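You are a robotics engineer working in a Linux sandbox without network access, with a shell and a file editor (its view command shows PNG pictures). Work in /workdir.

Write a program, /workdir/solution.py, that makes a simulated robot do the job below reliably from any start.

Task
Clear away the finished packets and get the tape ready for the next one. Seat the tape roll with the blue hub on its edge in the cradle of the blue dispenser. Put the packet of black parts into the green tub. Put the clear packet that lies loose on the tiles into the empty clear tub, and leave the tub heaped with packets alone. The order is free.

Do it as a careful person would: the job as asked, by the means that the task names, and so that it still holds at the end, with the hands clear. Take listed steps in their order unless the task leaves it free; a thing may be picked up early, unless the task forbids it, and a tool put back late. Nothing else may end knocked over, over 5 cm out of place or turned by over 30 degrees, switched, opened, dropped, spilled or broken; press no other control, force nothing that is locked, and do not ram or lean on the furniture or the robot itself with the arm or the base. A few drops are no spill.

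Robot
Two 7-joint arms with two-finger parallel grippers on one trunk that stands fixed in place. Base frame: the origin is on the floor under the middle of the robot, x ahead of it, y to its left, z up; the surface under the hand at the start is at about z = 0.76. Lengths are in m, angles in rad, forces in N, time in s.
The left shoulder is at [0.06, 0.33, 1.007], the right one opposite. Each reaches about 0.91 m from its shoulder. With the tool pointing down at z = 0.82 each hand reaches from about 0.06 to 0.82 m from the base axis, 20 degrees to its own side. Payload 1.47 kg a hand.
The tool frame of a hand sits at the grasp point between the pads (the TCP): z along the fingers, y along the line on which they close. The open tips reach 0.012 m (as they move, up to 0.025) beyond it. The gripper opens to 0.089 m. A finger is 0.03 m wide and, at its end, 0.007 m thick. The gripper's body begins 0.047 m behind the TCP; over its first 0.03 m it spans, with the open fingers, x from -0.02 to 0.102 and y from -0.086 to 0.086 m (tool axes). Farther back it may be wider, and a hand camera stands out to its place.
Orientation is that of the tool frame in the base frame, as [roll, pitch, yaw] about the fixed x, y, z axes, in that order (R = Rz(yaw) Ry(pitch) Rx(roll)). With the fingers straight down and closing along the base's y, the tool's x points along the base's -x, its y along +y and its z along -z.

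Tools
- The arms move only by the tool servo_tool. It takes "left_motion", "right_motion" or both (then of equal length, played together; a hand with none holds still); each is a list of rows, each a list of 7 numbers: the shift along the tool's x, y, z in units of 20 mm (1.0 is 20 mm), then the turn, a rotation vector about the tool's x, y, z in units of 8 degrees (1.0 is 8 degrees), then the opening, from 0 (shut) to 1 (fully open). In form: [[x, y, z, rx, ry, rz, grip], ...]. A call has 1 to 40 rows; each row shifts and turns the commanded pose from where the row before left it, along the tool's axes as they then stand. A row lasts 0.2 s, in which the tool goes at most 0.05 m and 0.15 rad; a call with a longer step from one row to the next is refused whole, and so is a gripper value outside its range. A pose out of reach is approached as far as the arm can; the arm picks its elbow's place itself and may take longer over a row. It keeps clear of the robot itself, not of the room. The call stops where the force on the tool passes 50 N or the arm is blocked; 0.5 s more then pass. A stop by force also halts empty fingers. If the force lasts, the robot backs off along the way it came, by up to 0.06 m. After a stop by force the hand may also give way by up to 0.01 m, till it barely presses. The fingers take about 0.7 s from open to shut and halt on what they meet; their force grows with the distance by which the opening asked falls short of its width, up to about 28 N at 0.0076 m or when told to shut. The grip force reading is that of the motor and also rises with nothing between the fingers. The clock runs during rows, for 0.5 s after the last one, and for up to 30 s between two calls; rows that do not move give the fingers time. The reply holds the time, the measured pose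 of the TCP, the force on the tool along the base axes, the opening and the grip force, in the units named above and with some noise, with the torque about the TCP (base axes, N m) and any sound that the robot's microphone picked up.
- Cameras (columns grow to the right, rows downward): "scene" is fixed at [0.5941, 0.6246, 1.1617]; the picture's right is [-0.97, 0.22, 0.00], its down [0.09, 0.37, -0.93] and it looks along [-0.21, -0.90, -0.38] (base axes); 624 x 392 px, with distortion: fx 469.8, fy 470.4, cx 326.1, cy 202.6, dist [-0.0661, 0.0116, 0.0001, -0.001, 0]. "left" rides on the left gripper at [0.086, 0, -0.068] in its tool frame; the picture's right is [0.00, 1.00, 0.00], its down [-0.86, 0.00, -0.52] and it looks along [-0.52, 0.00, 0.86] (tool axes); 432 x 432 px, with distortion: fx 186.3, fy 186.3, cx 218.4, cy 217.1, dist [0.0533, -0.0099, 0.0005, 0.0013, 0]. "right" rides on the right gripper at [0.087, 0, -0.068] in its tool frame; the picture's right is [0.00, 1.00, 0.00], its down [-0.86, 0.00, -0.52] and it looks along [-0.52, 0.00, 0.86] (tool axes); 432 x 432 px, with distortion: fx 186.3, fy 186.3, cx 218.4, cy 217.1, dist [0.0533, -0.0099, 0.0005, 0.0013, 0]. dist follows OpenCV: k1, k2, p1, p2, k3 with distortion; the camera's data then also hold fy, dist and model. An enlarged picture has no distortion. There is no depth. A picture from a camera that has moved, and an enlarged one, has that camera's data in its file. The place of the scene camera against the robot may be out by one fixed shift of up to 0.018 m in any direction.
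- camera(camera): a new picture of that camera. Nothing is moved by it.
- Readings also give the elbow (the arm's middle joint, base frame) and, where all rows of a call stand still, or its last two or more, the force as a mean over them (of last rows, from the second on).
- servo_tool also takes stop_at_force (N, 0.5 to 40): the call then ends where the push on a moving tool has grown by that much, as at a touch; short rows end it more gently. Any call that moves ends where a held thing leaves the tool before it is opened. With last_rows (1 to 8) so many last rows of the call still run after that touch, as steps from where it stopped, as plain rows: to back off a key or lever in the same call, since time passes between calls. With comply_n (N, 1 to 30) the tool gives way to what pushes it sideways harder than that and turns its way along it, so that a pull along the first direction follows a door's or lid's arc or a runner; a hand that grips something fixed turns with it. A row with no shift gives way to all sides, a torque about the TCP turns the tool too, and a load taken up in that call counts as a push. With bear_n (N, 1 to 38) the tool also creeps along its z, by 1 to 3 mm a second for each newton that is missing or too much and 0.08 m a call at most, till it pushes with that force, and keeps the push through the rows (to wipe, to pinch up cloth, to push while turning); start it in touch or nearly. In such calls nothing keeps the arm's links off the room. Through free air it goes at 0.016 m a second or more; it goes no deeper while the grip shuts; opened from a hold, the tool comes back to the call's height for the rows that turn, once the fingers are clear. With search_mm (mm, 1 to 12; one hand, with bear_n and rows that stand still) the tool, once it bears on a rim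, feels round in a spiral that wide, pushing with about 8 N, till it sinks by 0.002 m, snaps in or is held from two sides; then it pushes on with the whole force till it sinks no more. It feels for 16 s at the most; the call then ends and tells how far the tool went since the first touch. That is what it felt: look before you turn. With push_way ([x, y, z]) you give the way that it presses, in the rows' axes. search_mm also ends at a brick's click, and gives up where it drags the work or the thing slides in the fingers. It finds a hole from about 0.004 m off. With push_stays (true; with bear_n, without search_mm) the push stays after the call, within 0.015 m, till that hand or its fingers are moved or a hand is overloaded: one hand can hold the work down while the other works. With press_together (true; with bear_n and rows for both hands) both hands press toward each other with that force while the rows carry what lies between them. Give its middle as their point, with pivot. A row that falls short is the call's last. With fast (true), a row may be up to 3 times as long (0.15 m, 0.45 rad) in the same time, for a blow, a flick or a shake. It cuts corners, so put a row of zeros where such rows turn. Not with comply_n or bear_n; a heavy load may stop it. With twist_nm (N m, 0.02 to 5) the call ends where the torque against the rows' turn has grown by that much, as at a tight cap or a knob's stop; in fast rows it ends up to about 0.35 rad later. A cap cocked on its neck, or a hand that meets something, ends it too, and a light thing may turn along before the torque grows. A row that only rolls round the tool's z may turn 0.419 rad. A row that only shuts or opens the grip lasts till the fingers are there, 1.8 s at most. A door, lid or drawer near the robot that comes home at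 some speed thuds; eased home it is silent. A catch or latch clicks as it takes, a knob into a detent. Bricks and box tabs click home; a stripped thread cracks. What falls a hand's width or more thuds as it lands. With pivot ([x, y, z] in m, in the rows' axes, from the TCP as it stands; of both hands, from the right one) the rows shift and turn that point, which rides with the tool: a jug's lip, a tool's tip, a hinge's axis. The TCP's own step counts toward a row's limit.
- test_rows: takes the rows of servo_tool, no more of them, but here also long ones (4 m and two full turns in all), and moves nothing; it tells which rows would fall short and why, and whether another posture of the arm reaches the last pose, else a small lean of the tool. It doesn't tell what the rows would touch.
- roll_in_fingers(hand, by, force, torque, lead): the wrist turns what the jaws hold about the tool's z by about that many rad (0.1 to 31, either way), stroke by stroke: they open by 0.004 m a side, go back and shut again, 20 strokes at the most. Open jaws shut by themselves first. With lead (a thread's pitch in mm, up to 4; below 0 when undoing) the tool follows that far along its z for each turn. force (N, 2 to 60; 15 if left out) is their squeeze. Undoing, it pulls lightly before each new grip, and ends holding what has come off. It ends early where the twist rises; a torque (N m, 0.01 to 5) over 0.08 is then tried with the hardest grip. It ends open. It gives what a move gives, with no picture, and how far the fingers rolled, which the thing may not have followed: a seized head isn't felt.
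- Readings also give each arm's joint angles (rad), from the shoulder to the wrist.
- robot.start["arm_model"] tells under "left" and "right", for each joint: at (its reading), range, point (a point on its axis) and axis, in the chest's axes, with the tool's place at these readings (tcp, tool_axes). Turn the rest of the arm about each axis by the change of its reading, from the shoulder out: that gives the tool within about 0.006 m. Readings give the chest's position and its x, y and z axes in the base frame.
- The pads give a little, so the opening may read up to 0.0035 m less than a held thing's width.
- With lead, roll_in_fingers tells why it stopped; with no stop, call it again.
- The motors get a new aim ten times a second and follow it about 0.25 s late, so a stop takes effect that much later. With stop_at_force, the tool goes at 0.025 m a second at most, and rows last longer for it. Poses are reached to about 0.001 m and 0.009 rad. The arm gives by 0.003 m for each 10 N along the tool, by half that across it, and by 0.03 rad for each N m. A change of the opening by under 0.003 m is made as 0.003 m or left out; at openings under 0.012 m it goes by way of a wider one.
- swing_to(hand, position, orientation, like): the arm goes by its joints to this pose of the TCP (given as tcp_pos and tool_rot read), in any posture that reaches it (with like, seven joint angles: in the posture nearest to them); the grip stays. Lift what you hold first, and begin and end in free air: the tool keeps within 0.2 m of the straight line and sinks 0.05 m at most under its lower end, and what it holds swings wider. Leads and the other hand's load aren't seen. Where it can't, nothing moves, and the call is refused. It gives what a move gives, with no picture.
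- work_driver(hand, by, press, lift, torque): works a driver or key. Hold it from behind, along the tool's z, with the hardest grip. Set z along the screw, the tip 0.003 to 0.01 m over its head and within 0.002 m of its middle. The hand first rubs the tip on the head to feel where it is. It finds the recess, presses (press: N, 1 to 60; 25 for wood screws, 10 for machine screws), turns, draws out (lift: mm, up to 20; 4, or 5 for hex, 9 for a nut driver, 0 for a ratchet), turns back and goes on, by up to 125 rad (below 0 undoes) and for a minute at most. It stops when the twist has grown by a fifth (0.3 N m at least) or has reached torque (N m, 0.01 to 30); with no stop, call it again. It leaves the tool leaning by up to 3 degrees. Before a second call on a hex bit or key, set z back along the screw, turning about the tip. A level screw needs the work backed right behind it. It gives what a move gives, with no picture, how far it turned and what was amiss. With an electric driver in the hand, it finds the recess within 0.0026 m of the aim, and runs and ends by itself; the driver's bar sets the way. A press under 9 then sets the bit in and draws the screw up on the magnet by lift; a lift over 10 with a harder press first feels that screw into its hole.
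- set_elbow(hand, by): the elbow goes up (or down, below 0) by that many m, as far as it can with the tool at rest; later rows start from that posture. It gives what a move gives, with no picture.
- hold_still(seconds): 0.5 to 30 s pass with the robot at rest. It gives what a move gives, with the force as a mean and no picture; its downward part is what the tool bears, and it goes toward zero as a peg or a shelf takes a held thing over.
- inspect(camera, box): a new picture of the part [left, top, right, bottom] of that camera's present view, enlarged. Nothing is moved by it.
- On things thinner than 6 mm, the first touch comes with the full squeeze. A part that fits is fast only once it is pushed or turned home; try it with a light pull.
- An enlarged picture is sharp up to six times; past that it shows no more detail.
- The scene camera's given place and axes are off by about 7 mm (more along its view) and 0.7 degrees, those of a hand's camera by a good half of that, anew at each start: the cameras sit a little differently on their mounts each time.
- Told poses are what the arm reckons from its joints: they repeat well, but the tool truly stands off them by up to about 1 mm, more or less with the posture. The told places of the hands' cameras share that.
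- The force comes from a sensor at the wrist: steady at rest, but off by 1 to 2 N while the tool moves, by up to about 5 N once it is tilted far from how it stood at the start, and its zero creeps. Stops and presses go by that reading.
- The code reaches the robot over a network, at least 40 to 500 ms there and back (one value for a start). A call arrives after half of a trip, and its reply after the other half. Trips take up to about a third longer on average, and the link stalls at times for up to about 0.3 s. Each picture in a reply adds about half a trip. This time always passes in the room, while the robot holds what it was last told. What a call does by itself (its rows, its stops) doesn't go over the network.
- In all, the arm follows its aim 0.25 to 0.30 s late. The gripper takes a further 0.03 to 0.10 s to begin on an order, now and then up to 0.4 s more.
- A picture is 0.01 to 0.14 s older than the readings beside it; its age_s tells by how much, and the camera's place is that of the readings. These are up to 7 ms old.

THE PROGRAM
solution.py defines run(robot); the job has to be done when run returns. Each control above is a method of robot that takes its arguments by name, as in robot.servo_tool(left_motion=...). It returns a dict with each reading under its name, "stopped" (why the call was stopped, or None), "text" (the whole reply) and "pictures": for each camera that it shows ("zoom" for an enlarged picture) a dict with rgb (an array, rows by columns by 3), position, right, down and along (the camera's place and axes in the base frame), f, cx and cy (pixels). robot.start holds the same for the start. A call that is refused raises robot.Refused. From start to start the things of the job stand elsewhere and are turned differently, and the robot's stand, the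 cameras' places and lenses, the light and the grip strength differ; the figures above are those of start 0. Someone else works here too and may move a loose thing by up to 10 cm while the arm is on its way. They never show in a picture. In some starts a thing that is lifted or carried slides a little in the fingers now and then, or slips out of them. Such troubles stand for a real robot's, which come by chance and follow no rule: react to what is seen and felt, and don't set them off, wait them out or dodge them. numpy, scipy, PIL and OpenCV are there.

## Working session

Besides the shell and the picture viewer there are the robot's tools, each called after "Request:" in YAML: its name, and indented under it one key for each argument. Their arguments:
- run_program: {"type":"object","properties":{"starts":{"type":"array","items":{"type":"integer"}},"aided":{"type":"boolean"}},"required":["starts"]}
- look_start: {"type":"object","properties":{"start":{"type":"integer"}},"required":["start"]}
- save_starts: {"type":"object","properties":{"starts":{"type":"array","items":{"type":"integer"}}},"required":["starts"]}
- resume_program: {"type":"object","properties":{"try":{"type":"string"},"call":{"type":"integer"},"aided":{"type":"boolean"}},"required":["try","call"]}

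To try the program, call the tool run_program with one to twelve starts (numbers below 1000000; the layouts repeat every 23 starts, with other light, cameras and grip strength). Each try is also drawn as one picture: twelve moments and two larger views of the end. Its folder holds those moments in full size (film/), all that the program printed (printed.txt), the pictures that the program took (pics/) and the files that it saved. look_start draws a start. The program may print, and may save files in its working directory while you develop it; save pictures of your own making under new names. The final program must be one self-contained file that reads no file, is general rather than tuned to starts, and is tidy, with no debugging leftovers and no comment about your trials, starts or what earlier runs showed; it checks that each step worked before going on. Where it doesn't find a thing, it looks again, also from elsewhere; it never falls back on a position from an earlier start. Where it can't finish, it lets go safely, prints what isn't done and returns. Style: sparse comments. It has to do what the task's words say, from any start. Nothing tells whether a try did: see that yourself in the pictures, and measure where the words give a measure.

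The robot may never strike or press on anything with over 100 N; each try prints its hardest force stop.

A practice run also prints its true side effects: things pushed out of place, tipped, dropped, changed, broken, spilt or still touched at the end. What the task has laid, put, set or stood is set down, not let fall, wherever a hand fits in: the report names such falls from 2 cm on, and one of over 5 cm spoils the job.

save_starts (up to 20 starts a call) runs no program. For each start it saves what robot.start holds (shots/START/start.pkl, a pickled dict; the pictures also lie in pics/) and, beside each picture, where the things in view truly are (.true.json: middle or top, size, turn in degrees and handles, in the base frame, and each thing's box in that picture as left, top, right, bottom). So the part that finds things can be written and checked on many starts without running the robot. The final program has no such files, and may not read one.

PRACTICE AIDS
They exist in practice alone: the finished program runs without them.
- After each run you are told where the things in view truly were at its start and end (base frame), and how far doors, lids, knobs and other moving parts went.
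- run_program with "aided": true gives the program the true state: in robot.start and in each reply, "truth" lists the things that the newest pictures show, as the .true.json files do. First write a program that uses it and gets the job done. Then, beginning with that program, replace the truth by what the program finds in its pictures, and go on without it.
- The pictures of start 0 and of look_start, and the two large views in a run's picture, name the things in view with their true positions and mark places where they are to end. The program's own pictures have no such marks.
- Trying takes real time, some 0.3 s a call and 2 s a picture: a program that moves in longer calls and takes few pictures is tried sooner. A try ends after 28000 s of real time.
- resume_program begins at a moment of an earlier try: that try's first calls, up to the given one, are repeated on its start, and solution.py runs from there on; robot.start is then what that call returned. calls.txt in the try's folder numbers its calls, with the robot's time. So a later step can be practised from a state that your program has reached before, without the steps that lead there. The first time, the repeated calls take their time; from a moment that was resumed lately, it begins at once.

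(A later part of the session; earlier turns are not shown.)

```bash
cd /workdir && sed -n 420,860p solution.py
```

```text
    "roll": [disc(AXLE_RADIUS, -AXLE_HALF, -HUB_HALF, corners=16), disc(HUB_RADIUS, -HUB_HALF, -TAPE_HALF),
             disc(ROLL_RADIUS, -TAPE_HALF, TAPE_HALF, TAPE),
             disc(HUB_RADIUS, TAPE_HALF, HUB_HALF), disc(AXLE_RADIUS, HUB_HALF, AXLE_HALF, corners=16)],
}
EDGES = {name: np.array([row for slab in slabs for row in slab.edge_points()]) for name, slabs in MODELS.items()}
# How far a fit may take each of a thing's three shifts and three turns from the guess.
PLAY = {"dispenser": [0.02, 0.02, 1e-6, 1e-6, 1e-6, 0.2], "roll": [0.02, 0.02, 0.02, 0.3, 1e-6, 0.3]}
MOUNT_PLAY = [0.004, 0.004, 0.004, 0.007, 0.007, 0.007]


def solids(places):
    return {name: places[name] for name in MODELS if name in places}


def render(view, scene, scale=1):
    """The paint that each pixel should show."""
    image = np.full(view.size[::-1] * scale, NOTHING, np.uint8)
    eye = view.camera.p
    for name in sorted(scene):
        side = scene[name].local(eye)[1]
        for slab in sorted(MODELS[name], key=lambda s: -abs(s.middle - side)):
            slab.draw(image, view, scene[name], scale)
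    if len(scene) == 2:
        eye_side, roll_side = scene["dispenser"].local(np.array([eye, scene["roll"].p]))[:, 1]
        for slab in MODELS["dispenser"][::2]:
            if (slab.middle - eye_side) * (slab.middle - roll_side) < 0:
                slab.draw(image, view, scene["dispenser"], scale)
    return image


def tile_yellowness(view, middle):
    rgb, seen = view.from_above(Grid(middle, 0.25, 0.005), TABLE)
    light, yellow, _ = tints(rgb)[seen].T
    return np.median(yellow[light >= np.median(light)])


def paints(view):
    """The paint that each pixel does show, graded from BLUE through NOTHING to TAPE."""
    if view.paints is None:
        light, yellow, green = np.moveaxis(tints(cv2.GaussianBlur(view.rgb, (0, 0), 0.7)), -1, 0)
        yellow = yellow - view.arm.white
        view.paints = ramp(yellow, -0.2, -0.065) + ramp(yellow, 0.06, 0.2) * ramp(-green, -0.35, -0.25)
    return view.paints


def sample(image, uv, interpolation=cv2.INTER_LINEAR):
    uv = uv.astype(np.float32)
    return cv2.remap(image, uv[..., 0], uv[..., 1], interpolation, borderMode=cv2.BORDER_REPLICATE)


def match_outline(view, scene, name, reach):
    """Pairs points of a thing's outline with the edges found near them: points, normals, pixels, found."""
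    place, edges = scene[name], EDGES[name]
    uv = view.project(place.world(edges[:, :3]))
    along = view.project(place.world(edges[:, :3] + 1e-4 * edges[:, 3:])) - uv
    normal = along[:, ::-1] * [1, -1] / (np.linalg.norm(along, axis=1, keepdims=True) + 1e-9)
    beside = uv[:, None] + normal[:, None] * np.array([-0.6, 0.6, -3, 3])[:, None]
    drawn = sample(render(view, scene, 4), (beside + 0.5) * 4 - 0.5, cv2.INTER_NEAREST).astype(int)
    rise = np.sign(drawn[:, 1] - drawn[:, 0])
    keep = (rise != 0) & (drawn[:, :2] == drawn[:, 2:]).all(1) & ((uv > 5) & (uv < view.size - 6)).all(1)
    keep &= sample(view.unblocked(), beside, cv2.INTER_NEAREST).all(1)
    if not keep.any():
        return None
    uv, normal = uv[keep], normal[keep] * rise[keep, None]

    span = max(3, int(reach * view.f / view.in_camera(place.p)[0, 2]))
    offsets = np.arange(-span - 3, span + 4)
    profile = sample(paints(view), uv[:, None] + normal[:, None] * offsets[:, None])
    low, high = np.sort(drawn[keep, :2], axis=1).T[..., None]
    profile = (np.clip(profile, low, high) - low) / (high - low)
    level = (profile[:, :-2] + profile[:, 1:-1] + profile[:, 2:]) / 3
    step = level[:, 4:] - level[:, :-4]
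    pick = np.argmax(step * (1 - 0.3 * abs(offsets[3:-3]) / span), axis=1)
    found = step[np.arange(len(pick)), pick] > 0.35
    pixels = uv + normal * offsets[3:-3][pick, None]

    # The edge lies where the colours on its two sides are mixed half and half.
    for _ in range(2):
        colours = sample(view.rgb, pixels[:, None] + normal[:, None] * np.arange(-3, 4)[:, None])
        change = colours[:, -1:] - colours[:, :1]
        mixed = ((colours - colours[:, :1]) * change).sum(2) / ((change ** 2).sum(2) + 1)
        pixels = pixels + normal * (3.5 - np.clip(mixed, 0, 1).sum(1, keepdims=True))
    return edges[keep, :3], normal, pixels, found


def fit(name, views, scene, keep_mount=False):
    """Draws a thing's outline onto its edges in the views; gives the share that matches and its place.

    As long as the camera's mount isn't known, it is fitted too.
    """
    arm, guess = views[0].arm, scene[name]
    mount_before = arm.mount
    sigma = np.array(PLAY[name] + ([] if arm.mount.any() else MOUNT_PLAY))
    x, share = np.zeros(len(sigma)), 0.0

    def placed(x):
        if len(x) > 6:
            arm.mount = (x * sigma)[6:]
        return guess.nudged(x * sigma)

    def misses(x):
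        place = placed(x)
        return np.concatenate([((view.project(place.world(points)) - pixels) * normal).sum(1)
                               * view.in_camera(guess.p)[0, 2] / view.f
                               for view, (points, normal, pixels, _) in matches])

    for reach in (0.012, 0.008, 0.005, 0.003, 0.002, 0.001):
        matches = [(view, match_outline(view, {**scene, name: placed(x)}, name, reach)) for view in views]
        matches = [pair for pair in matches if pair[1] is not None]
        if sum(len(match[0]) for _, match in matches) < 20:
            break
        found = np.concatenate([match[3] for _, match in matches])
        for _ in range(4):
            miss = misses(x)
            J = np.array([misses(x + 0.01 * e) - miss for e in np.eye(len(x))]).T / 0.01
            weight = found / (1 + (miss / (0.3 * reach)) ** 2) ** 2 / 0.001 ** 2
            x = x - np.linalg.solve((J.T * weight) @ J + np.eye(len(x)), (J.T * weight) @ miss + x)
    else:
        share = np.sum(found & (abs(misses(x)) < 0.001)) / max(len(found), 80)
    if not keep_mount:
        arm.mount = mount_before
    return share, guess.nudged(x * sigma)


def best_of(scored):
    return max(scored, key=lambda pair: pair[0])


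def guesses(name, view, pixel):
    yaws = np.arange(0, 2 * np.pi, np.pi / 8)
    if name == "dispenser":
        middle = view.on_plane(pixel, TABLE + 0.035)
        return [Place.upright(middle + 0.033 * heading(yaw), yaw) for yaw in yaws]
    on_edge = [Place.upright(view.on_plane(pixel, TABLE + ROLL_RADIUS), yaw, TABLE + ROLL_RADIUS) for yaw in yaws[:8]]
    lying = at_height(view.on_plane(pixel, TABLE + 0.033), TABLE + AXLE_HALF)
    return on_edge + [Place(lying, turn(yaw * UP) @ turn([np.pi / 2 - 0.23, 0, 0])) for yaw in yaws[::2]]


def climb(score, place):
    """Slides and turns a place on the table for as long as its score grows."""
    best = score(place)
    for step in (0.012, 0.006, 0.003):
        moves = [sign * step * np.array(m) for m in ((1, 0, 0), (0, 1, 0), (0, 0, 15)) for sign in (-1, 1)]
        for _ in range(6):
            tried = [Place(place.p + [x, y, 0], turn(yaw * UP) @ place.R) for x, y, yaw in moves]
            scores = [score(p) for p in tried]
            if max(scores) <= best:
                break
            best, place = max(scores), tried[int(np.argmax(scores))]
    return best, place


def search(name, view, scene, near, radius):
    """Rough places for the roll or the dispenser among the blue patches of a view, as (score, place)."""
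    free = view.clear_of({key: place for key, place in scene.items() if key != name}) > 0
    blue = np.maximum(1 - paints(view), 0) * free
    bridge = np.ones((int(0.025 * view.f / (view.camera.p[2] - TABLE)) | 1,) * 2, np.uint8)
    count, labels = cv2.connectedComponents(cv2.dilate((blue > 0.5).astype(np.uint8), bridge))
    results = []
    for label in range(1, count):
        patch = blue * (labels == label)
        moments = cv2.moments(patch)
        pixel = np.array([moments["m10"], moments["m01"]]) / moments["m00"]
        middle = view.on_plane(pixel, TABLE + 0.04)
        area = moments["m00"] * (view.in_camera(middle)[0, 2] / view.f) ** 2
        if apart(middle, near) > radius or area < (0.004 if name == "dispenser" else 0.00012):
            continue

        def score(place):
            drawn = (render(view, {name: place}) == BLUE) & free
            return 2 * patch[drawn].sum() / (moments["m00"] + drawn.sum())

        results += [climb(score, place) for place in sorted(guesses(name, view, pixel), key=score)[-4:]]
    return sorted(results, key=lambda found: -found[0])


def find(name, view, places, near, radius):
    """The best match for a thing in a view, as (score, place)."""
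    scene = solids(places)
    if name in LOOKS:
        return spot(name, view, scene, near, radius)
    starts = [place for _, place in search(name, view, scene, near, radius)[:6]]
    if name == "dispenser" and starts:
        starts.append(starts[0].nudged([-0.064, 0, 0, 0, 0, np.pi]))
    if name in scene:
        starts.append(scene[name])
    if name == "roll" and "dispenser" in scene:
        starts.append(seat_in(scene["dispenser"]))
    return best_of([fit(name, [view], {**scene, name: start}) for start in starts] + [(0.0, None)])


# ---------------------------------------------------------------- reach and clearance

def fingertip(width):
    """How far the tips reach beyond the TCP; the fingers swing forward as they shut."""
    return np.sqrt(0.055 ** 2 - (width / 2 - 0.009) ** 2) - 0.030


def stretch(side, pose):
    """Distance from the shoulder to the wrist; the arm is straight at 0.649."""
    z = pose.R[:, 2]
    to_flange = pose.p - 0.247 * z - SHOULDER[side]
    along = to_flange @ z
    return np.hypot(along, np.linalg.norm(to_flange - along * z) - 0.076)


def outward(side, p):
    return heading(bearing(p - SHOULDER[side]))


def within_reach(side, pose):
    while stretch(side, pose) > 0.641 and apart(pose.p, SHOULDER[side]) > 0.3:
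        pose = pose.shifted(-0.002 * outward(side, pose.p))
    return pose


def easy_yaw(side, p):
    """The yaw at which the last joint is in the middle of its range."""
    return bearing(p - SHOULDER[side]) + SIGN[side] * np.pi


def yaws_like(side, p, yaw, period):
    middle = easy_yaw(side, p)
    options = middle + wrap(yaw - middle, period) + period * np.arange(-12, 13)
    return options[abs(options - middle) < 2.9]


def lined_up(side, place, period=np.pi, skew=0.0):
    """Poses in line with a thing, upright or leaning to gain reach."""
    out, along = outward(side, place.p)[:2], heading(place.yaw + skew)[:2]
    leans = [np.zeros(2)] + [a * way for a in np.arange(0.04, 0.5, 0.04) for way in (out, along * np.sign(along @ out))]
    return [Pose(place.p, yaw, lean) for yaw in yaws_like(side, place.p, place.yaw + skew, period) for lean in leans]


@lru_cache
def hand_points(width):
    inner, tip = width / 2, fingertip(width)
    half = [(0.015, inner, tip), (0.015, inner + 0.007, tip), (0.015, inner + 0.014, 0.0),
            (0.015, inner + 0.024, -0.025), (0.02, inner + 0.042, -0.047), (0.038, 0.06, -0.075),
            (0.056, 0.015, -0.075)]
    points = [(sx * x, sy * y, z) for x, y, z in half for sx in (-1, 0, 1) for sy in (-1, 1)]
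    return np.array(points + list(product((0.07, 0.086, 0.102), (-0.02, 0, 0.02), [-0.047])))


def gap_to(name, place, points):
    q = place.local(np.atleast_2d(points))
    if name == "roll":
        out = np.c_[np.hypot(q[:, 0], q[:, 2]) - ROLL_RADIUS, abs(q[:, 1]) - AXLE_HALF]
    elif name == "dispenser":
        out = np.c_[abs(q[:, 0] + 0.031) - 0.085, abs(q[:, 1]) - WALL_OUT, q[:, 2] - np.interp(q[:, 0], *WALL[2:-2].T)]
    else:
        out = np.c_[abs(q[:, :2]), q[:, 2]] - np.multiply(SIZE[name], [0.5, 0.5, 1])
        if "tub" in name:
            out = np.c_[out, -0.012 - out[:, :2].max(1)]
    return (np.linalg.norm(np.maximum(out, 0), axis=1) + np.minimum(out.max(1), 0)).min()


def awkwardness(side, pose, width, obstacles):
    """Cost of working at a pose; from HOPELESS on it is ruled out."""
    reach = max(stretch(side, pose), stretch(side, pose.shifted(0.03 * UP)))
    if reach > 0.644:
        return 2 * HOPELESS + reach
    points = pose.p + hand_points(width) @ pose.R.T
    gap = min([gap_to(name, place, points) for name, place in obstacles.items()]
              + [np.hypot(*(points - shoulder)[:, :2].T).min() - 0.095 for shoulder in SHOULDER.values()])
    return (HOPELESS * (gap < 0.001) + 200 * max(0, 0.018 - gap) + 40 * max(0, reach - 0.632)
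            + 30 * max(0, points[:, 0].max() - 0.8) + 1.5 * max(0, abs(pose.yaw - easy_yaw(side, pose.p)) - 2.4)
            + 12 * max(0, 0.42 - apart(pose.p, PARKING[OTHER[side]])))


def grazing(pose):
    """The pose at the height where the closing fingertips just clear the table."""
    lowest = min((hand_points(width) @ pose.R[2]).min() for width in (0.06, 0.03, 0.015))
    return pose.at(TABLE + 0.0015 - lowest)


# ---------------------------------------------------------------- arms

class Arm:
    def __init__(self, robot, side):
        self.robot, self.side = robot, side
        self.mount, self.white, self.front, self.opening = np.zeros(6), 0.0, 0.0, OPEN
        self.read(robot.start)
        self.lens = View(robot.start["pictures"][side], self)

    def read(self, reply):
        p = np.array(reply[f"{self.side}_tcp_pos"])
        R = Rotation.from_euler("xyz", reply[f"{self.side}_tool_rot"]).as_matrix()
        lean = R[:2, 2] / np.sinc(np.arccos(np.clip(-R[2, 2], -1, 1)) / np.pi)
        yaw = bearing(-turn([-lean[1], lean[0], 0]) @ R[:, 0])
        self.joints = reply[f"{self.side}_joint angles"]
        wound = easy_yaw(self.side, p) + SIGN[self.side] * self.joints[6]
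        self.pose = Pose(p, wound + wrap(yaw - wound, 2 * np.pi), lean)
        self.width = reply[f"{self.side}_width"]

    @property
    def tool(self):
        return Place(self.pose.p, self.pose.R)

    @property
    def holding(self):
        return self.opening == 0 and self.width > 0.001

    @property
    def parked(self):
        return np.linalg.norm(self.pose.p - PARKING[self.side]) < 0.03

    def rows(self, waypoints, step):
        rows, start = [], self.pose
        for goal in waypoints:
            angle = abs(goal.yaw - start.yaw) + np.linalg.norm(goal.lean - start.lean)
            count = int(max(np.linalg.norm(goal.p - start.p) / step, angle / 0.14)) + 1
            poses = [Pose(*(a + (b - a) * k / count for a, b in zip(start, goal))) for k in range(count + 1)]
            for a, b in zip(poses, poses[1:]):
                spin = Rotation.from_matrix(a.R.T @ b.R).as_rotvec() / np.radians(8)
                rows.append([*((b.p - a.p) @ a.R / 0.02).tolist(), *spin.tolist(), self.opening / OPEN])
            start = goal
        return rows

    def send(self, rows, **options):
        for first in range(0, len(rows), 40):
            try:
                reply = self.robot.servo_tool(**{f"{self.side}_motion": rows[first:first + 40]}, **options)
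            except self.robot.Refused as refusal:
                raise Setback(str(refusal))
            self.read(reply)
            if reply["stopped"]:
                return reply["stopped"]
        return None

    def move(self, *waypoints, step=0.04):
        stopped = self.send(self.rows(waypoints, step))
        if stopped:
            raise Setback(stopped)

    def feel(self, goal, force, step=0.003):
        """Goes toward the goal and ends at the first touch."""
        stopped = self.send(self.rows([goal], step), stop_at_force=force)
        if stopped and "left the tool" in stopped:
            raise Setback(stopped)

    def settle(self, goal, tolerance=0.002):
        for _ in range(3):
            if np.linalg.norm(self.pose.p - goal.p) + 0.08 * abs(self.pose.R - goal.R).max() < tolerance:
                return
            self.move(goal, step=0.02)
        if np.linalg.norm(self.pose.p - goal.p) > 0.004 or abs(self.pose.R - goal.R).max() > 0.04:
            raise Setback(f"the {self.side} hand falls short of its goal")

    def rise(self, height=CARRY):
        if self.pose.p[2] < height - 0.004:
            heights = np.linspace(self.pose.p[2], height, 4)[1:]
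            self.move(*(within_reach(self.side, self.pose.at(z)) for z in heights), step=0.025)

    def travel(self, goal, height=CARRY):
        """Goes over the things on the table, rising first and sinking last."""
        goal = within_reach(self.side, goal)
        if apart(goal.p, self.pose.p) < 0.03 and abs(goal.yaw - self.pose.yaw) < 0.3:
            height = min(height, self.pose.p[2])
        self.rise(height)
        above = [within_reach(self.side, goal.at(height))] if goal.p[2] < height - 0.004 else []
        self.move(*above, goal, step=0.012 if self.holding else 0.04)

    def elbow_up(self, pose):
        """Joint angles near the posture that leaves the joints most room."""
        sign = SIGN[self.side]
        return [-sign * bearing(pose.p - SHOULDER[self.side]), -0.26, 0, 1.9, 0, 1.5,
                sign * (pose.yaw - easy_yaw(self.side, pose.p))]

    def swing(self, goal):
        """Goes to a pose high over the table and ends with the elbow up."""
        self.rise(1.0)
        angles = Rotation.from_matrix(goal.R).as_euler("xyz").tolist()
        with suppress(self.robot.Refused):
            self.read(self.robot.swing_to(hand=self.side, position=goal.p.tolist(), orientation=angles,
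                                          like=self.elbow_up(goal)))
        if np.linalg.norm(self.pose.p - goal.p) > 0.02:
            self.travel(goal)

    def untwist(self):
        if not self.holding and abs(np.subtract(self.joints, self.elbow_up(self.pose))[[0, 1]]).max() > 1.4:
            self.swing(within_reach(self.side, Pose(at_height(self.pose.p, 1.05), self.pose.yaw)))

    def jaws(self, opening):
        self.opening = float(np.clip(opening, 0, OPEN))
        self.send([[0, 0, 0, 0, 0, 0, self.opening / OPEN]] * 3)

    def set_down(self, pose, force):
        """Lowers what is held till it touches, lets go and draws back."""
        self.travel(pose.shifted(0.035 * UP))
        self.settle(pose.shifted(0.035 * UP), 0.003)
        self.feel(pose.shifted(-0.015 * UP), force)
        self.move(self.pose.shifted(0.001 * UP))
        self.jaws(self.width + 0.022)
        back = UP if np.linalg.norm(pose.lean) < 0.6 else -pose.R[:, 2]
        self.move(within_reach(self.side, self.pose.shifted(0.05 * back)), step=0.02)
        self.rise()

    def park(self):
        p = PARKING[self.side]
        if not self.parked:
            self.swing(Pose(p, np.clip(self.pose.yaw, *(easy_yaw(self.side, p) + [-2.4, 2.4]))))
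        if not self.front:
            self.front = front_edge(self.look())

    def look(self, at=None, radius=None):
        """A picture from the hand's camera, enlarged about a point if one is given."""
        if at is None:
            return View(self.robot.camera(camera=self.side)["pictures"][self.side], self)
        lens = self.lens
        lens.tool = self.tool
        half = np.clip(radius * lens.f / max(lens.in_camera(at)[0, 2], 0.05), 36, 215)
        u, v = np.clip(lens.project(at)[0], half, lens.size - half)
        box = [int(u - half), int(v - half), int(u + half), int(v + half)]
        return View(self.robot.inspect(camera=self.side, box=box)["pictures"]["zoom"], self)


# ---------------------------------------------------------------- planning

Plan = namedtuple("Plan", "cost side pose opening")
ROLL_OPENING, AXLE_OPENING = 0.066, 0.036
AXLE_LEAN = np.radians(25)
# A nearly level hand has to lie across the forearm, or the wrist folds up against its stop.
ACROSS = np.array([-1.5, -1.2, 1.2, 1.5])
PINCH, FINGER_CORNER = np.array([0, 0, 0.024]), np.array([0.009, 0, 0.026])


def cheapest(plans):
    return min(plans, key=lambda plan: plan.cost)


def askew(pose):
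    """How far the line between the fingers is off level."""
    return abs(pose.R[2, 1])


def packet_grips(side, name, packet):
    openings = (OPEN, 0.072, 0.056) if name == "clear packet" else (OPEN, 0.072)
    for skew, opening in product((0, -0.3, 0.3, -0.6, 0.6), openings):
        for pose in lined_up(side, packet, skew=skew):
            lean = np.linalg.norm(pose.lean)
```

```bash
cd /workdir && sed -n 860,1262p solution.py
```

```text
            lean = np.linalg.norm(pose.lean)
            cost = 1.5 * abs(skew) + 2 * skew ** 2 + 25 * (OPEN - opening)
            cost += 3 * lean + 12 * lean ** 2 + 10 * askew(pose)
            yield Plan(cost, side, grazing(pose.placing(PINCH, packet.p)), opening)


def packet_drops(side, name, tub):
    """Ways to lay a packet, which lines up with the jaws that pinch it, along the middle of a tub."""
    for pose in lined_up(side, tub, LOOKS[name][2]):
        yield Plan(2 * np.linalg.norm(pose.lean) + askew(pose), side, grazing(pose.placing(PINCH, tub.p)), 0.03)


def roll_grips(side, roll):
    detour = 4 * (side == "left")
    if standing(roll):
        for pose in lined_up(side, roll):
            cost = detour + 2 * np.linalg.norm(pose.lean) + 15 * askew(pose)
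            yield Plan(cost, side, pose.placing(AXLE_IN_HAND, roll.p), ROLL_OPENING)
        return
    # A roll on its side is taken by the axle, with the fingers slanted so that it can be stood up.
    axle = roll.R[:, 1] * np.sign(roll.R[2, 1])
    for yaw in yaws_like(side, roll.p, 0, np.pi / 12):
        pose = Pose(roll.p, yaw, (AXLE_LEAN * heading(yaw) - axle)[:2])
        cost = detour + 0.4 * abs(easy_yaw(side, roll.p) + ACROSS - yaw).min()
        yield Plan(cost, side, pose.placing(FINGER_CORNER, roll.p + HUB_HALF * axle), AXLE_OPENING)


def gripped_by_faces(held):
    return abs(held.R[1, 1]) > 0.7


def roll_drops(seat, held):
    for yaw, lean in product(yaws_like("right", seat.p, seat.yaw, np.pi), np.arange(-0.48, 0.49, 0.04)):
        pose = Pose(seat.p, yaw, lean * heading(seat.yaw)[:2]).placing(held.p, seat.p)
        yield Plan(2 * abs(lean) + 10 * (stretch("right", pose.shifted(0.07 * UP)) > 0.641), "right", pose, 0.045)


def free_spots(places, room):
    """Points on the tiles with their cost, which grows where there is less than this room about them."""
    for x, y in product(np.arange(0.38, 0.65, 0.03), np.arange(-0.5, 0.2, 0.03)):
        p = np.array([x, y, TABLE + 0.01])
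        gap = min(-0.01 if "tub" in name and apart(p, place.p) < 0.09 else gap_to(name, place, p)
                  for name, place in places.items())
        if gap > 0.05:
            yield 60 * max(0, room - gap), at_height(p, TABLE)


# ---------------------------------------------------------------- the job

WORKPLACE = np.array([0.55, -0.1, TABLE])
# Pairs of viewpoints for the left and the right hand: x, y, z, yaw.
STATIONS = [((0.45, 0.12, 1.11, 0.1), (0.45, -0.25, 1.11, -0.1)),
            ((0.58, 0.08, 1.06, 3.0), (0.60, -0.25, 1.06, -3.0)),
            ((0.42, 0.00, 1.08, 1.4), (0.45, -0.38, 1.08, -1.4)),
            ((0.62, 0.18, 1.02, 0.0), (0.64, -0.20, 1.02, -0.3))]
ZOOM = {"dispenser": 0.115, "roll": 0.075}


class Job:
    def __init__(self, robot):
        self.arms = {side: Arm(robot, side) for side in SIGN}
        self.places = {}
        self.stations = cycle(STATIONS)
        self.failed_plans = []
        self.picked_with = None

    def use(self, side):
        self.arms[OTHER[side]].park()
        self.arms[side].untwist()
        return self.arms[side]

    def nearest(self, name):
        def effort(side):
            return max(apart(self.places[name].p, SHOULDER[side]), 0.6) + 0.03 * self.arms[side].parked

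        return min(SIGN, key=effort)

    def choose(self, plans, ignore=(), places=None):
        obstacles = {name: place for name, place in (places or self.places).items() if name not in ignore}
        best = Plan(np.inf, "right", None, OPEN)
        for plan in sorted(plans, key=lambda plan: plan.cost):
            if plan.cost >= best.cost:
                break
            cost = plan.cost + awkwardness(plan.side, plan.pose, plan.opening, obstacles)
            cost += 0.1 * abs(plan.pose.yaw - self.arms[plan.side].pose.yaw)
            cost += sum(1.5 for old in self.failed_plans if old.side == plan.side
                        and apart(old.pose.p, plan.pose.p) < 0.02 and abs(old.pose.yaw - plan.pose.yaw) < 0.15)
            best = cheapest([best, plan._replace(cost=cost)])
        return best

    # ---- looking

    def survey(self, wanted):
        for _ in STATIONS:
            if all(name in self.places for name in wanted):
                return
            views = []
            for side, (*p, yaw) in zip(SIGN, next(self.stations)):
                arm = self.use(side)
                arm.swing(Pose(np.array(p), yaw))
                views.append(arm.look())
                arm.white = tile_yellowness(views[-1], WORKPLACE)
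            for name in LEAST:
                if name not in self.places:
                    self.discover(name, views)

    def discover(self, name, views):
        """Notes where the views show a thing; the blue ones are confirmed from close by."""
        found = [find(name, view, self.places, WORKPLACE, 0.85 if name == "roll" else 0.5) for view in views]
        for score, place in sorted(found, key=lambda pair: -pair[0]):
            if name not in self.places and score >= (0.3 if name in MODELS else LEAST[name]):
                self.places[name] = place
                if name in MODELS:
                    with suppress(Setback):
                        self.examine(name, self.nearest(name))

    def require(self, name):
        self.survey([name])
        if name not in self.places:
            raise Setback(f"the {name} is nowhere to be seen")
        return self.places[name]

    def observe(self, arm, name, also=None, slack=0.0):
        """Takes a thing's place anew; gives how far that is from where it was thought to be, and the view."""
        before = self.places[name]
        middle = middle_of(name, before)
        for zoom in ([(middle, ZOOM[name]), ()] if name in ZOOM else [()]):
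            view = arm.look(*zoom)
            score, place = find(name, view, {**self.places, **(also or {})}, middle, 0.15)
            if score >= LEAST[name]:
                moved = shift_between(name, before, place)
                if moved > slack:
                    self.places[name] = place
                return moved, view
        del self.places[name]
        raise Setback(f"the {name} is not where it was")

    def examine(self, name, side, yaw=None):
        """Hovers over a thing till it is seen where it was thought to be."""
        arm = self.use(side)
        arm.opening = OPEN
        for _ in range(5):
            middle = middle_of(name, self.places[name])
            facing = np.clip(arm.pose.yaw if yaw is None else yaw, *(easy_yaw(side, middle) + [-2.8, 2.8]))
            arm.travel(Pose(at_height(middle + 0.03 * heading(facing), 0.96), facing), 0.935)
            moved, view = self.observe(arm, name)
            if moved < 0.02:
                return view
        raise Setback(f"the {name} doesn't stay put")

    def close_in(self, name, planner, heights):
        """Nears a thing stage by stage, starting over whenever it is seen elsewhere; gives the plan."""
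        stage = 0
        for _ in range(12):
            plan = planner()
            if plan.cost >= HOPELESS and stage > 0:
                raise Setback(f"no hand can get at the {name}")
            if stage == len(heights):
                return plan
            arm = self.use(plan.side)
            if not arm.holding:
                arm.opening = plan.opening
            arm.travel(plan.pose.shifted(heights[stage] * UP), max(CARRY, plan.pose.p[2] + 0.075))
            moved, _ = self.observe(arm, name)
            stage = stage + 1 if moved < 0.015 else 0
        raise Setback(f"the {name} doesn't stay put")

    def calibrate(self, side):
        """Looks at a thing from all round, which also shows how the hand's camera sits on its mount."""
        arm, name = self.arms[side], "dispenser" if side == "right" else "roll"
        if arm.mount.any():
            return
        self.require(name)
        views = [self.examine(name, side, SIGN[side] * yaw) for yaw in (0.4, 1.6, 3.0, 4.7)]
        share, place = fit(name, views, solids(self.places), keep_mount=True)
        if share < 0.55:
            arm.mount = np.zeros(6)
            raise Setback(f"the views of the {name} don't agree")
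        self.places[name] = place

    def is_done(self, name):
        goal = GOAL_OF[name]
        place = self.require(goal)
        if name != "roll":
            view = self.examine(goal, self.nearest(goal))
            filled = holds_packet(goal, self.places[goal], view)
            if filled:
                self.places[name] = self.places[goal]
            return filled
        if name not in self.places or apart(self.places[name].p, place.p) > 0.03:
            return False
        self.examine(goal, "right", -0.5)
        self.observe(self.arms["right"], name)
        return shift_between(name, self.places[name], seat_in(self.places[goal])) < 0.0065

    # ---- picking up

    def pick(self, name, planner, heights, force):
        plan = self.close_in(name, planner, heights)
        arm, pose = self.use(plan.side), plan.pose
        arm.opening = plan.opening
        self.failed_plans.append(plan)
        arm.travel(pose.shifted(0.03 * UP))
        arm.settle(pose.shifted(0.03 * UP), 0.003)
        if name == "roll" and not standing(self.places[name]):
            arm.feel(pose.shifted(-0.008 * UP), force, 0.002)
        else:
            arm.feel(pose, force, 0.01)
            if self.observe(arm, name)[0] > 0.022:
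                self.failed_plans.pop()
                raise Setback(f"the {name} has moved")
        if arm.pose.p[2] > pose.p[2] + 0.012:
            raise Setback(f"the fingers met something above the {name}")
        arm.jaws(0)
        self.picked_with = arm.pose
        if not arm.holding:
            raise Setback(f"the fingers missed the {name}")
        self.failed_plans.pop()
        return arm, arm.tool.relative(self.places.pop(name))

    # ---- packets

    def plan_packet(self, name, places=None):
        places = places or self.places
        plans = []
        for side in SIGN:
            grip = self.choose(packet_grips(side, name, places[name]), [name], places)
            drop = self.choose(packet_drops(side, GOAL_OF[name], places[GOAL_OF[name]]), [name])
            plans.append(grip._replace(cost=grip.cost + min(drop.cost, 4) + 0.5 * self.arms[side].parked))
        return cheapest(plans)

    def clear_away(self, name):
        tub = GOAL_OF[name]
        arm, _ = self.pick(name, lambda: self.plan_packet(name), (0.16, 0.065), 5)
        arm.rise()

        def planner():
            return self.choose(packet_drops(arm.side, tub, self.places[tub]))

        if planner().cost > 4:
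            self.pass_on(arm, name)
            return
        plan = self.close_in(tub, planner, (0.13, 0.075))
        arm.set_down(plan.pose, 2.5)

    def pass_on(self, arm, name):
        """Lays the packet on the tiles where the other hand can take it."""
        other = SHOULDER[OTHER[arm.side]]
        plan = self.choose(Plan(cost + 8 * max(0, apart(p, other) - 0.55), arm.side, grazing(Pose(p, yaw)), OPEN)
                           for cost, p in free_spots(self.places, 0.1) for yaw in yaws_like(arm.side, p, 0, np.pi / 2))
        if plan.cost >= HOPELESS:
            raise Setback(f"there is no room to hand the {name} over")
        arm.set_down(plan.pose, 2.5)
        self.places[name] = Place.upright(plan.pose.p, plan.pose.yaw)

    # ---- the roll

    def measure_held(self, arm, held):
        """The roll's place in the tool's frame, wherever it has slid in the fingers."""
        roll = arm.tool.absolute(held)
        scene = {**solids(self.places), "roll": roll}
        view = arm.look(roll.p, 0.065)
        slides = [arm.pose.R @ [x, 0, z] for x, z in ((0, 0), (0.012, 0), (-0.012, 0), (0, 0.012))]
        share, roll = best_of(fit("roll", [view], {**scene, "roll": roll._replace(p=roll.p + by)}) for by in slides)
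        if share < 0.35:
            raise Setback("the roll isn't seen in the fingers")
        return arm.tool.relative(roll)

    def stand_up(self, arm, held):
        """Sets the roll on its edge where the right hand can take it from above."""
        lean = 0.0 if gripped_by_faces(held) else AXLE_LEAN - np.pi / 2

        def plans():
            for cost, p in free_spots(self.places, 0.13):
                cost += 3 * apart(p, arm.pose.p) + 10 * max(0, abs(apart(p, SHOULDER[arm.side]) - 0.5) - 0.04)
                cost += 30 * max(0, apart(p, SHOULDER["right"]) - 0.6) + 6 * max(0, 0.5 - p[0])
                for yaw in easy_yaw(arm.side, p) + ACROSS:
                    pose = Pose(p, yaw, lean * heading(yaw)[:2]).placing(held.p, p + ROLL_RADIUS * UP)
                    yield Plan(cost + 0.2 * abs(yaw - arm.pose.yaw), arm.side, pose, 0.03)

        plan = self.choose(plans())
        if plan.cost >= HOPELESS:
            raise Setback("there is no room to stand the roll up")
        pose, target = plan.pose, plan.pose.p + plan.pose.R @ held.p
        arm.travel(pose.shifted(0.06 * UP), 0.94)
        held = self.measure_held(arm, held)
        axle = pose.R @ held.R[:, 1]
        droop = np.arcsin(axle[2]) * (axle @ heading(pose.yaw))
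        arm.set_down(pose._replace(lean=pose.lean - droop * heading(pose.yaw)[:2]).placing(held.p, target), 1.2)
        self.places["roll"] = Place.upright(target, bearing(axle) - np.pi / 2, target[2])

    def plan_seating(self, held):
        plan = self.choose(roll_drops(seat_in(self.places["dispenser"]), held), ["dispenser"])
        if plan.cost >= HOPELESS:
            raise Setback("the cradle is out of reach")
        return plan.pose

    def hover_over_cradle(self, arm, held):
        """From straight above the held roll hides much of the dispenser, so that view only shows a move."""
        for _ in range(5):
            for back, slack in ((0.07, 0.003), (0.0, 0.007)):
                pose = self.plan_seating(held)
                arm.travel(pose.shifted(0.075 * UP - back * outward("right", pose.p)), pose.p[2] + 0.075)
                moved, _ = self.observe(arm, "dispenser", {"roll": arm.tool.absolute(held)}, slack)
            if moved <= slack:
                return
        raise Setback("the dispenser doesn't stay put")

    def insert(self, arm, held):
        for offset in (0, 0.002, -0.002, 0.004, -0.004):
            self.hover_over_cradle(arm, held)
            held = self.measure_held(arm, held)
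            dispenser = self.places["dispenser"]
            pose = self.plan_seating(held).shifted(offset * dispenser.R[:, 0])
            arm.travel(pose.shifted(0.06 * UP))
            arm.settle(pose.shifted(0.06 * UP), 0.001)
            arm.feel(pose.shifted(0.025 * UP), 4, 0.005)
            if arm.pose.p[2] < pose.p[2] + 0.03:
                arm.settle(pose.shifted(0.025 * UP), 0.001)
                arm.feel(pose.shifted(-0.008 * UP), 4)
            if arm.pose.p[2] < pose.p[2] + 0.005:
                arm.jaws(0.045)
                arm.move(within_reach("right", arm.pose.shifted(0.05 * UP)), step=0.02)
                self.places["roll"] = seat_in(dispenser)
                return
            arm.move(arm.pose.at(pose.p[2] + 0.06), step=0.02)
        raise Setback("the axle doesn't find the notches")

    def plan_roll(self):
        return self.choose([plan for side in SIGN for plan in roll_grips(side, self.places["roll"])], ["roll"])

    def seat_roll(self):
        self.calibrate("right")
        self.calibrate(self.plan_roll().side)
        arm, held = self.pick("roll", self.plan_roll, (0.125, 0.06), 2)
        arm.rise(arm.pose.p[2] + 0.08)
        if arm.side == "right" and gripped_by_faces(held):
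            self.insert(arm, Place(held.p * [1, 0, 1], np.eye(3)))
        else:
            self.stand_up(arm, held)

    # ---- all of it

    def let_go(self):
        """Puts back whatever is still held and lifts the hands clear."""
        for arm in self.arms.values():
            with suppress(Setback):
                if arm.holding:
                    arm.set_down(self.picked_with, 2)
            with suppress(Setback):
                if arm.opening == 0 and not arm.holding:
                    arm.jaws(0.03)
                arm.rise(0.93)

    def blocked_by_roll(self, name):
        if name == "roll" or not {name, GOAL_OF[name], "roll", "dispenser"} <= set(self.places):
            return False
        seated = {**self.places, "roll": seat_in(self.places["dispenser"])}
        return self.plan_packet(name).cost > self.plan_packet(name, seated).cost + 1

    def attend_to(self, name):
        """Takes one thing a step further and tells whether it is where it belongs."""
        if self.is_done(name):
            return True
        self.require(name)
        if name == "roll":
            self.seat_roll()
        else:
            self.clear_away(name)
        return self.is_done(name)

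    def work(self):
        tries = dict.fromkeys(GOAL_OF, 0)
        with suppress(Setback):
            self.survey(LEAST)
            self.calibrate("right")
        # The second round makes sure that everything still holds.
        for _ in range(2):
            undone = list(GOAL_OF)
            while due := [name for name in undone if tries[name] < 18]:
                name = min(due, key=lambda name: tries[name] // 3 + self.blocked_by_roll(name) / 2)
                try:
                    if self.attend_to(name):
                        undone.remove(name)
                        continue
                except Setback as setback:
                    print(f"{name}: {setback}")
                    self.let_go()
                tries[name] += 1
                if tries[name] % 3 == 0:
                    self.places.pop(name, None)
        for arm in self.arms.values():
            with suppress(Setback):
                arm.park()
        return undone


def run(robot):
    undone = Job(robot).work()
    for name in undone:
        print(f"Not done: the {name} is not in the {GOAL_OF[name]}.")
    if not undone:
        print("Done: both packets are in their tubs and the roll is seated.")
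```

```bash
cd /workdir && ls dev; cat dev/build.sh; head -c 1500 runs/027_start1013/calls.txt; ls runs/027_start1013/pics | head -40; ls runs/027_start1013/pics | wc -l
```

```text
axle_stats.py
axle_test.py
base.py
build.sh
collect.py
evalcal.py
evalfalse.py
evalfill.py
evalfit.py
evalflat.py
evalin.py
evalpaint.py
evalplan.py
evalroll.py
evalsearch.py
evalsurvey.py
kin.py
logger.py
mont.py
off.py
p1_head.py
p2_view.py
p3_flat.py
p3_solid.bak
p3_solid.py
p4_arm.py
p4_old.txt
p5_job.bak
p5_job.py
rect.py
shape.py
shape2.py
showfit.py
showsv.py
stats.py
tr.sh
trace.py
tubsize.py
tune.py
#!/bin/bash
cd /workdir/dev
if [ "$1" = final ]; then cat p[1-5]_*.py > ../solution.py; else cat p[1-5]_*.py logger.py trace.py > ../solution.py; fi
python3 -c "import ast;ast.parse(open('/workdir/solution.py').read())"; wc -l ../solution.py
1 1.6 s swing_to
2 1.7 s camera
3 3.2 s swing_to
4 3.2 s camera
5 6.1 s swing_to
6 6.2 s camera
7 12.7 s swing_to
8 12.8 s camera
9 16.1 s servo_tool
10 16.2 s inspect
11 18.8 s servo_tool
12 18.9 s inspect
13 23.1 s servo_tool
14 23.2 s inspect
15 26.0 s servo_tool
16 26.0 s inspect
17 30.0 s servo_tool
18 30.1 s inspect
19 33.7 s servo_tool
20 33.7 s inspect
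21 37.7 s servo_tool
22 37.8 s camera
23 40.0 s servo_tool
24 40.1 s camera
25 41.6 s servo_tool
26 41.7 s camera
27 43.0 s servo_tool
28 44.8 s servo_tool
29 44.9 s camera
30 51.1 s servo_tool
31 53.0 s servo_tool
32 57.8 s servo_tool
33 57.9 s camera
34 59.8 s servo_tool
35 59.8 s camera
36 61.6 s servo_tool
37 64.5 s servo_tool
38 65.3 s servo_tool
39 67.0 s servo_tool
40 68.2 s servo_tool
41 69.4 s servo_tool
42 70.6 s servo_tool
43 72.2 s servo_tool
44 72.3 s camera
45 74.8 s servo_tool
46 78.5 s swing_to
47 82.4 s servo_tool
48 82.4 s camera
49 88.4 s servo_tool
50 88.5 s camera
51 90.8 s servo_tool
52 90.8 s camera
53 93.3 s servo_tool
54 93.4 s camera
55 94.8 s servo_tool
56 96.8 s servo_tool
57 96.8 s camera
58 99.8 s servo_tool
59 101.6 s servo_tool
60 107.1 s servo_tool
61 107.1 s camera
62 109.1 s servo_tool
63 109.1 s camera
64 110.9 s servo_tool
65 110.9 s camera
66 112.1 s servo_tool
67 112.1 s camera
68 114.3 s servo_tool
69 114.3 s camera
70 116.1 s servo_tool
71 116.2 s camera
72 117.3 s servo_tool
73 117.4 s camera
74 119.3 s servo_tool
75 119.4 s camera
76 121.3 s servo_tool
77 121.4 s camera
78 122.000_left.json
000_left.png
000_right.json
000_right.png
000_scene.json
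000_scene.png
002_right.json
002_right.png
004_left.json
004_left.png
007_left.json
007_left.png
010_right.json
010_right.png
012_zoom.json
012_zoom.png
015_zoom.json
015_zoom.png
017_zoom.json
017_zoom.png
020_zoom.json
020_zoom.png
022_zoom.json
022_zoom.png
025_zoom.json
025_zoom.png
027_right.json
027_right.png
030_right.json
030_right.png
032_right.json
032_right.png
035_right.json
035_right.png
041_right.json
041_right.png
043_right.json
043_right.png
054_right.json
054_right.png
152
```

```bash
cd /workdir && cat dev/mont.py; cat dev/off.py; cat dev/logger.py; cat dev/trace.py; cat dev/tr.sh; ls runs/027_start1013/pics | grep png | tr '\n' ' '; echo; cat runs/027_start1013/pics/072_left.json 2>/dev/null | head -30; ls runs/027_start1020/pics | grep png | tr '\n' ' '
```

```text
import cv2,numpy as np,sys
def mont(ims,n,path,size=None,labels=None):
    if size: ims=[cv2.resize(i,(size,int(size*i.shape[0]/i.shape[1])),interpolation=cv2.INTER_AREA if size<i.shape[1] else cv2.INTER_CUBIC) for i in ims]
    h=max(i.shape[0] for i in ims); w=max(i.shape[1] for i in ims)
    out=np.zeros((h*((len(ims)+n-1)//n),w*n,3),np.uint8)
    for k,i in enumerate(ims):
        if i.ndim==2: i=cv2.cvtColor(i,cv2.COLOR_GRAY2BGR)
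        i=np.ascontiguousarray(i)
        if labels: cv2.putText(i,str(labels[k]),(3,14),0,0.45,(0,0,255),1)
        out[k//n*h:k//n*h+i.shape[0],k%n*w:k%n*w+i.shape[1]]=i
    cv2.imwrite(path,out)
if __name__=='__main__':
    fs=sys.argv[4:]
    mont([cv2.imread(f) for f in fs],int(sys.argv[2]),sys.argv[1],int(sys.argv[3]) or None,[f.split('/')[-1][:-4] for f in fs])
import sys,glob,pickle,os,time
sys.path.insert(0,'/workdir/dev')
from mont import mont
src=''.join(open(f).read() for f in sorted(glob.glob('/workdir/dev/p[1-5]_*.py')))+open('/workdir/dev/logger.py').read()+'\nTUB_FOR={k:v for k,v in GOAL_OF.items() if k!="roll"}'
exec(compile(src,'all','exec'),globals())
np.set_printoptions(precision=4,suppress=True,linewidth=200)
class FakeArm:
    def __init__(s): s.mount=np.zeros(6); s.width=0.089; s.front=0.0
def load(path):
    log=pickle.load(open(path,'rb')); arms={'left':FakeArm(),'right':FakeArm()}; out=[]; T={}
    for e in log:
        a=arms[e['side']]; a.width=e['width']
        a.tool=Place(np.array(e['tcp']),Rotation.from_euler('xyz',e['rot']).as_matrix()); v=View(e['pic'],a)
        if e['truth']: T={**T,**true_places(e['truth'])}
        v.tag=e['tag']; v.T=T; v.side=e['side']; v.truth=e['truth']; v.zoom=v.dist is None or not np.any(v.dist); v.t=e['t']; out.append(v)
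    for sd,a in arms.items():
        v=[v for v in out if v.side==sd and not v.zoom][0]; t=tints(v.rgb)[:216]; a.white=np.median(t[t[...,0]>np.median(t[...,0])][:,1])
    return out
LOGS=sorted(glob.glob('/workdir/runs/*/log.pkl'))
def bgr(a): return np.clip(a,0,255).astype(np.uint8)[...,::-1].copy()
def gray(a,lo,hi): return (np.clip((a-lo)/(hi-lo),0,1)*255).astype(np.uint8)
def nm(p): return p.split('/')[-2]

def overlay(v,scene,gain=1.0):
    im=bgr(255*(v.rgb/255)**0.75); r=render(v,scene)
    e=cv2.morphologyEx(r,cv2.MORPH_GRADIENT,np.ones((2,2),np.uint8))>0; im[e]=(0,0,255); return im
import json
class FR:
    def __init__(s,st): s.start=st
def shot(k):
    st=pickle.load(open(f'/workdir/shots/{k}/start.pkl','rb')); T={}
    for f in glob.glob(f'/workdir/shots/{k}/pics/*.true.json'):
        j=json.load(open(f)); T.update(true_places(j if isinstance(j,list) else j['things']))
    V={s:Arm(FR(st),s).lens for s in SIGN}
    for v in V.values(): v.arm.white=tile_yellowness(v,WORKPLACE) if v.side_ok() else 0
    return V,T
View.side_ok=lambda v: v.from_above(Grid(WORKPLACE,0.25,0.005),TABLE)[1].sum()>50
SHOTS=sorted(int(p.split('/')[-1]) for p in glob.glob('/workdir/shots/*'))
def visible(v,place,name):
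    L,W,H=SIZE.get(name,(0.1,0.06,0.05)); pts=place.world([[a*L/2,b*W/2,H] for a in np.linspace(-1,1,5) for b in np.linspace(-1,1,5)])
    return sample(v.unblocked(),v.project(pts)[None],cv2.INTER_NEAREST)[0].astype(float)[((v.project(pts)>0)&(v.project(pts)<432)).all(1)].sum()/25


import pickle
NAMES={'sleeve packet':('black packet',np.pi/2),'clear tab packet':('clear packet',0),'green tub':('green tub',0),'clear five-packet tub':('clear tub',np.pi/2)}
def true_places(truth):
    out={}
    for t in truth:
        if t['name'] in NAMES:
            n,off=NAMES[t['name']]
            if 'yaw' in t: yaw=np.radians(t['yaw'])+off
            else:
                c=np.array([v for k,v in t.items() if 'corner' in k][0])[:,:2]; c=c-c.mean(0); yaw=bearing(np.linalg.svd(c)[2][0])
            out[n]=Place.upright(t['centre'],yaw)
        elif t['name']=='tape dispenser cradle':
            yaw=np.radians(t['yaw'])+np.pi; out['dispenser']=Place.upright(np.array(t['top']),yaw)
        elif t['name']=='tape roll':
            out['roll']=Place.upright(t['centre'],np.radians(t['yaw']),t['centre'][2])
    return out
class Logger:
    def __init__(s,robot): s.r=robot; s.start=robot.start; s.Refused=robot.Refused; s.log=[]; s.tag=''; s.last=robot.start; s.T=true_places(robot.start.get('truth',[]))
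    def __getattr__(s,name):
        def call(**kw):
            rep=getattr(s.r,name)(**kw)
            if 'time_s' in rep: s.last=rep
            if rep.get('truth'):
                new=true_places(rep['truth'])
                for n in new:
                    if n in s.T and apart(new[n].p,s.T[n].p)>0.012 and not (s.last['left_width']<0.03 or s.last['right_width']<0.03): print('MOVED',n,s.T[n].p,new[n].p,'at',s.tag)
                s.T.update(new)
            if name in('camera','inspect'):
                side=kw['camera']; pic=list(rep['pictures'].values())[0]
                s.log.append(dict(tag=s.tag,side=side,pic=pic,tcp=s.last[side+'_tcp_pos'],rot=s.last[side+'_tool_rot'],width=s.last[side+'_width'],truth=rep.get('truth'),t=s.last['time_s']))
            return rep
        return call

np.set_printoptions(precision=3,suppress=True,linewidth=200)
import time as _time, traceback as _tb
_plain_run=run
def run(robot):
    R=Logger(robot); T=R.T
    import builtins as _b
    _f=open('trace.txt','w')
    def print(*a,**k): _b.print(*a,file=_f,flush=True)
    def both(*a,**k): print(now(),'PRINT',*a); _b.print(now(),*a)
    globals()['print']=both
    def now(): return '%5.1f'%R.last['time_s']
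    def err(n,p):
        if n not in T or p is None: return ''
        per=2*np.pi if n=='dispenser' else np.pi/2 if n=='green tub' else np.pi
        return 'err %s %.0f'%((T[n].local(p.p)*1000).round(1),np.degrees(wrap(p.yaw-T[n].yaw,per)))
    g=globals(); f0=g['find']
    def find_(n,v,places,near,rad):
        s,p=f0(n,v,places,near,rad); print(now(),'  find',n,v.arm.side[0],'z%.2f'%v.tool.p[2],'#%d'%(len(R.log)-1),'%.2f'%s,p.p if p else None,'%.0f'%np.degrees(p.yaw) if p else '',err(n,p),p.R[:,1]*np.sign(p.R[2,1]) if p and n=='roll' else ''); return s,p
    g['find']=find_
    def hook(cls,name,before=None,after=None):
        f=getattr(cls,name)
        def w(self,*a,**k):
            if before: before(self,*a,**k)
            r=f(self,*a,**k)
            if after: after(self,r,*a,**k)
            return r
        setattr(cls,name,w)
    def tag(t): R.tag=t
    f1=g['front_edge']
    def edge_(v):
        x=f1(v); print(now(),' EDGE',v.arm.side,'%.3f'%x,'disp-.45: %.3f'%(T['dispenser'].p[0]-.45 if 'dispenser' in T else 0)); return x
    g['front_edge']=edge_
    hook(Job,'attend_to',lambda s,n:(print(now(),'ATTEND',n),tag(n)),lambda s,r,n:print(now(),'->',n,r))
    hook(Job,'survey',lambda s,w:tag('survey'))
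    hook(Job,'observe',lambda s,a,n,*x,**k:tag(('held ' if a.holding else 'see ')+n))
    hook(Job,'calibrate',None,lambda s,r,sd:print(now(),'CAL',sd,(s.arms[sd].mount*1000).round(1),err('dispenser',s.places.get('dispenser')),err('roll',s.places.get('roll')),'white %.2f'%s.arms[sd].white))
    hook(Job,'close_in',None,lambda s,r,n,*a,**k:print(now(),' PLAN',n,r.side,'c%.1f'%r.cost,r.pose.p,'yaw %.2f'%r.pose.yaw,'lean',r.pose.lean,'op',r.opening))
    hook(Job,'measure_held',lambda s,a,h:tag('held roll'),lambda s,r,a,h:print(now(),' HELD',(r.p*1000).round(1),r.R[:,1],err('roll',a.tool.absolute(r))))
    hook(Job,'stand_up',lambda s,*a:print(now(),'STANDUP'))
    hook(Job,'pass_on',lambda s,*a:print(now(),'PASSON'))
    hook(Arm,'jaws',None,lambda s,r,o:print(now(),' JAWS %.3f w %.4f'%(o,s.width)))
    hook(Arm,'feel',None,lambda s,r,goal,*a,**k:print(now(),' FEEL short by %.1f'%((s.pose.p[2]-goal.p[2])*1000),'z %.4f'%s.pose.p[2],R.last[s.side+'_contact_force']))
    hook(Arm,'swing',None,lambda s,r,goal:print(now(),' SWING',s.side,s.pose.p,'yaw %.2f'%s.pose.yaw,R.last[s.side+'_joint angles']))
    def moved(s,r,*w,**k):
        j=R.last[s.side+'_joint angles']; print(now(),'    joints',s.side[0],np.array(j).round(2),'dev %.2f'%(s.pose.yaw-easy_yaw(s.side,s.pose.p)-SIGN[s.side]*j[6]))
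        e=np.linalg.norm(s.pose.p-w[-1].p); a=abs(s.pose.R-w[-1].R).max()
        if e>0.003 or a>0.03: print(now(),' SHORT',s.side,w[-1].p,'yaw %.2f'%w[-1].yaw,w[-1].lean,'e %.3f a %.2f'%(e,a),R.last[s.side+'_joint angles'])
    hook(Arm,'move',None,moved)
    def sent(s,r,*a,**k):
        for l in R.last['text'].split('\n'):
            if 'sound' in l or 'heard' in l: print(now(),' SOUND',l)
    hook(Arm,'send',None,sent)
    try: _plain_run(R)
    except Exception: both(_tb.format_exc())
    finally: both('END cpu %.0f'%_time.process_time()); pickle.dump(R.log,open('log.pkl','wb'))
#!/bin/bash
# compact trace
grep -v "joints" /workdir/runs/$1/trace.txt | grep -E "${2:-.}" | sed -e 's/  */ /g' -e 's/\[ /[/g' | cut -c1-150
000_left.png 000_right.png 000_scene.png 002_right.png 004_left.png 007_left.png 010_right.png 012_zoom.png 015_zoom.png 017_zoom.png 020_zoom.png 022_zoom.png 025_zoom.png 027_right.png 030_right.png 032_right.png 035_right.png 041_right.png 043_right.png 054_right.png 059_left.png 062_left.png 064_left.png 066_left.png 070_left.png 076_left.png 078_left.png 080_left.png 082_left.png 085_left.png 087_left.png 089_left.png 091_left.png 094_left.png 096_left.png 098_left.png 100_left.png 112_left.png 116_left.png 119_right.png 123_left.png 125_left.png 129_left.png 134_left.png 136_left.png 138_left.png 140_left.png 142_left.png 144_left.png 147_left.png 149_left.png 151_left.png 153_left.png 155_left.png 157_left.png 169_left.png 172_left.png 176_right.png 179_left.png 181_left.png 185_left.png 189_left.png 191_left.png 200_left.png 205_zoom.png 207_zoom.png 210_zoom.png 215_zoom.png 218_zoom.png 219_zoom.png 234_zoom.png 235_zoom.png 237_right.png 242_left.png 246_zoom.png 247_zoom.png 
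000_left.png 000_right.png 000_scene.png 002_right.png 005_left.png 007_left.png 010_right.png 012_zoom.png 015_zoom.png 017_zoom.png 020_zoom.png 022_zoom.png 025_zoom.png 028_right.png 030_right.png 033_right.png 036_right.png 042_right.png 044_right.png 047_right.png 049_right.png 053_right.png 059_right.png 061_right.png 073_right.png 078_left.png 084_right.png 086_right.png 090_right.png 095_right.png 097_right.png 099_right.png 101_right.png 104_right.png 106_right.png 108_right.png 110_right.png 113_right.png 115_right.png 117_right.png 119_right.png 132_left.png 136_left.png 139_right.png 142_right.png 144_right.png 147_right.png 152_right.png 154_right.png 156_right.png 159_right.png 161_right.png 163_right.png 165_right.png 167_right.png 170_right.png 172_right.png 174_right.png 176_right.png 189_left.png 192_left.png 195_right.png 198_right.png 200_right.png 202_right.png 206_right.png 211_right.png 213_right.png 224_left.png 229_zoom.png 231_zoom.png 234_zoom.png 240_zoom.png 242_zoom.png 243_zoom.png 251_zoom.png 253_zoom.png 254_zoom.png 262_zoom.png 264_zoom.png 265_zoom.png 271_zoom.png 274_zoom.png 275_zoom.png 281_zoom.png 283_zoom.png 284_zoom.png 304_left.png 307_right.png 309_zoom.png 311_zoom.png 313_zoom.png 316_zoom.png 322_zoom.png 324_zoom.png 325_zoom.png 335_zoom.png 336_zoom.png 338_right.png 342_left.png 346_zoom.png 347_zoom.png 
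```

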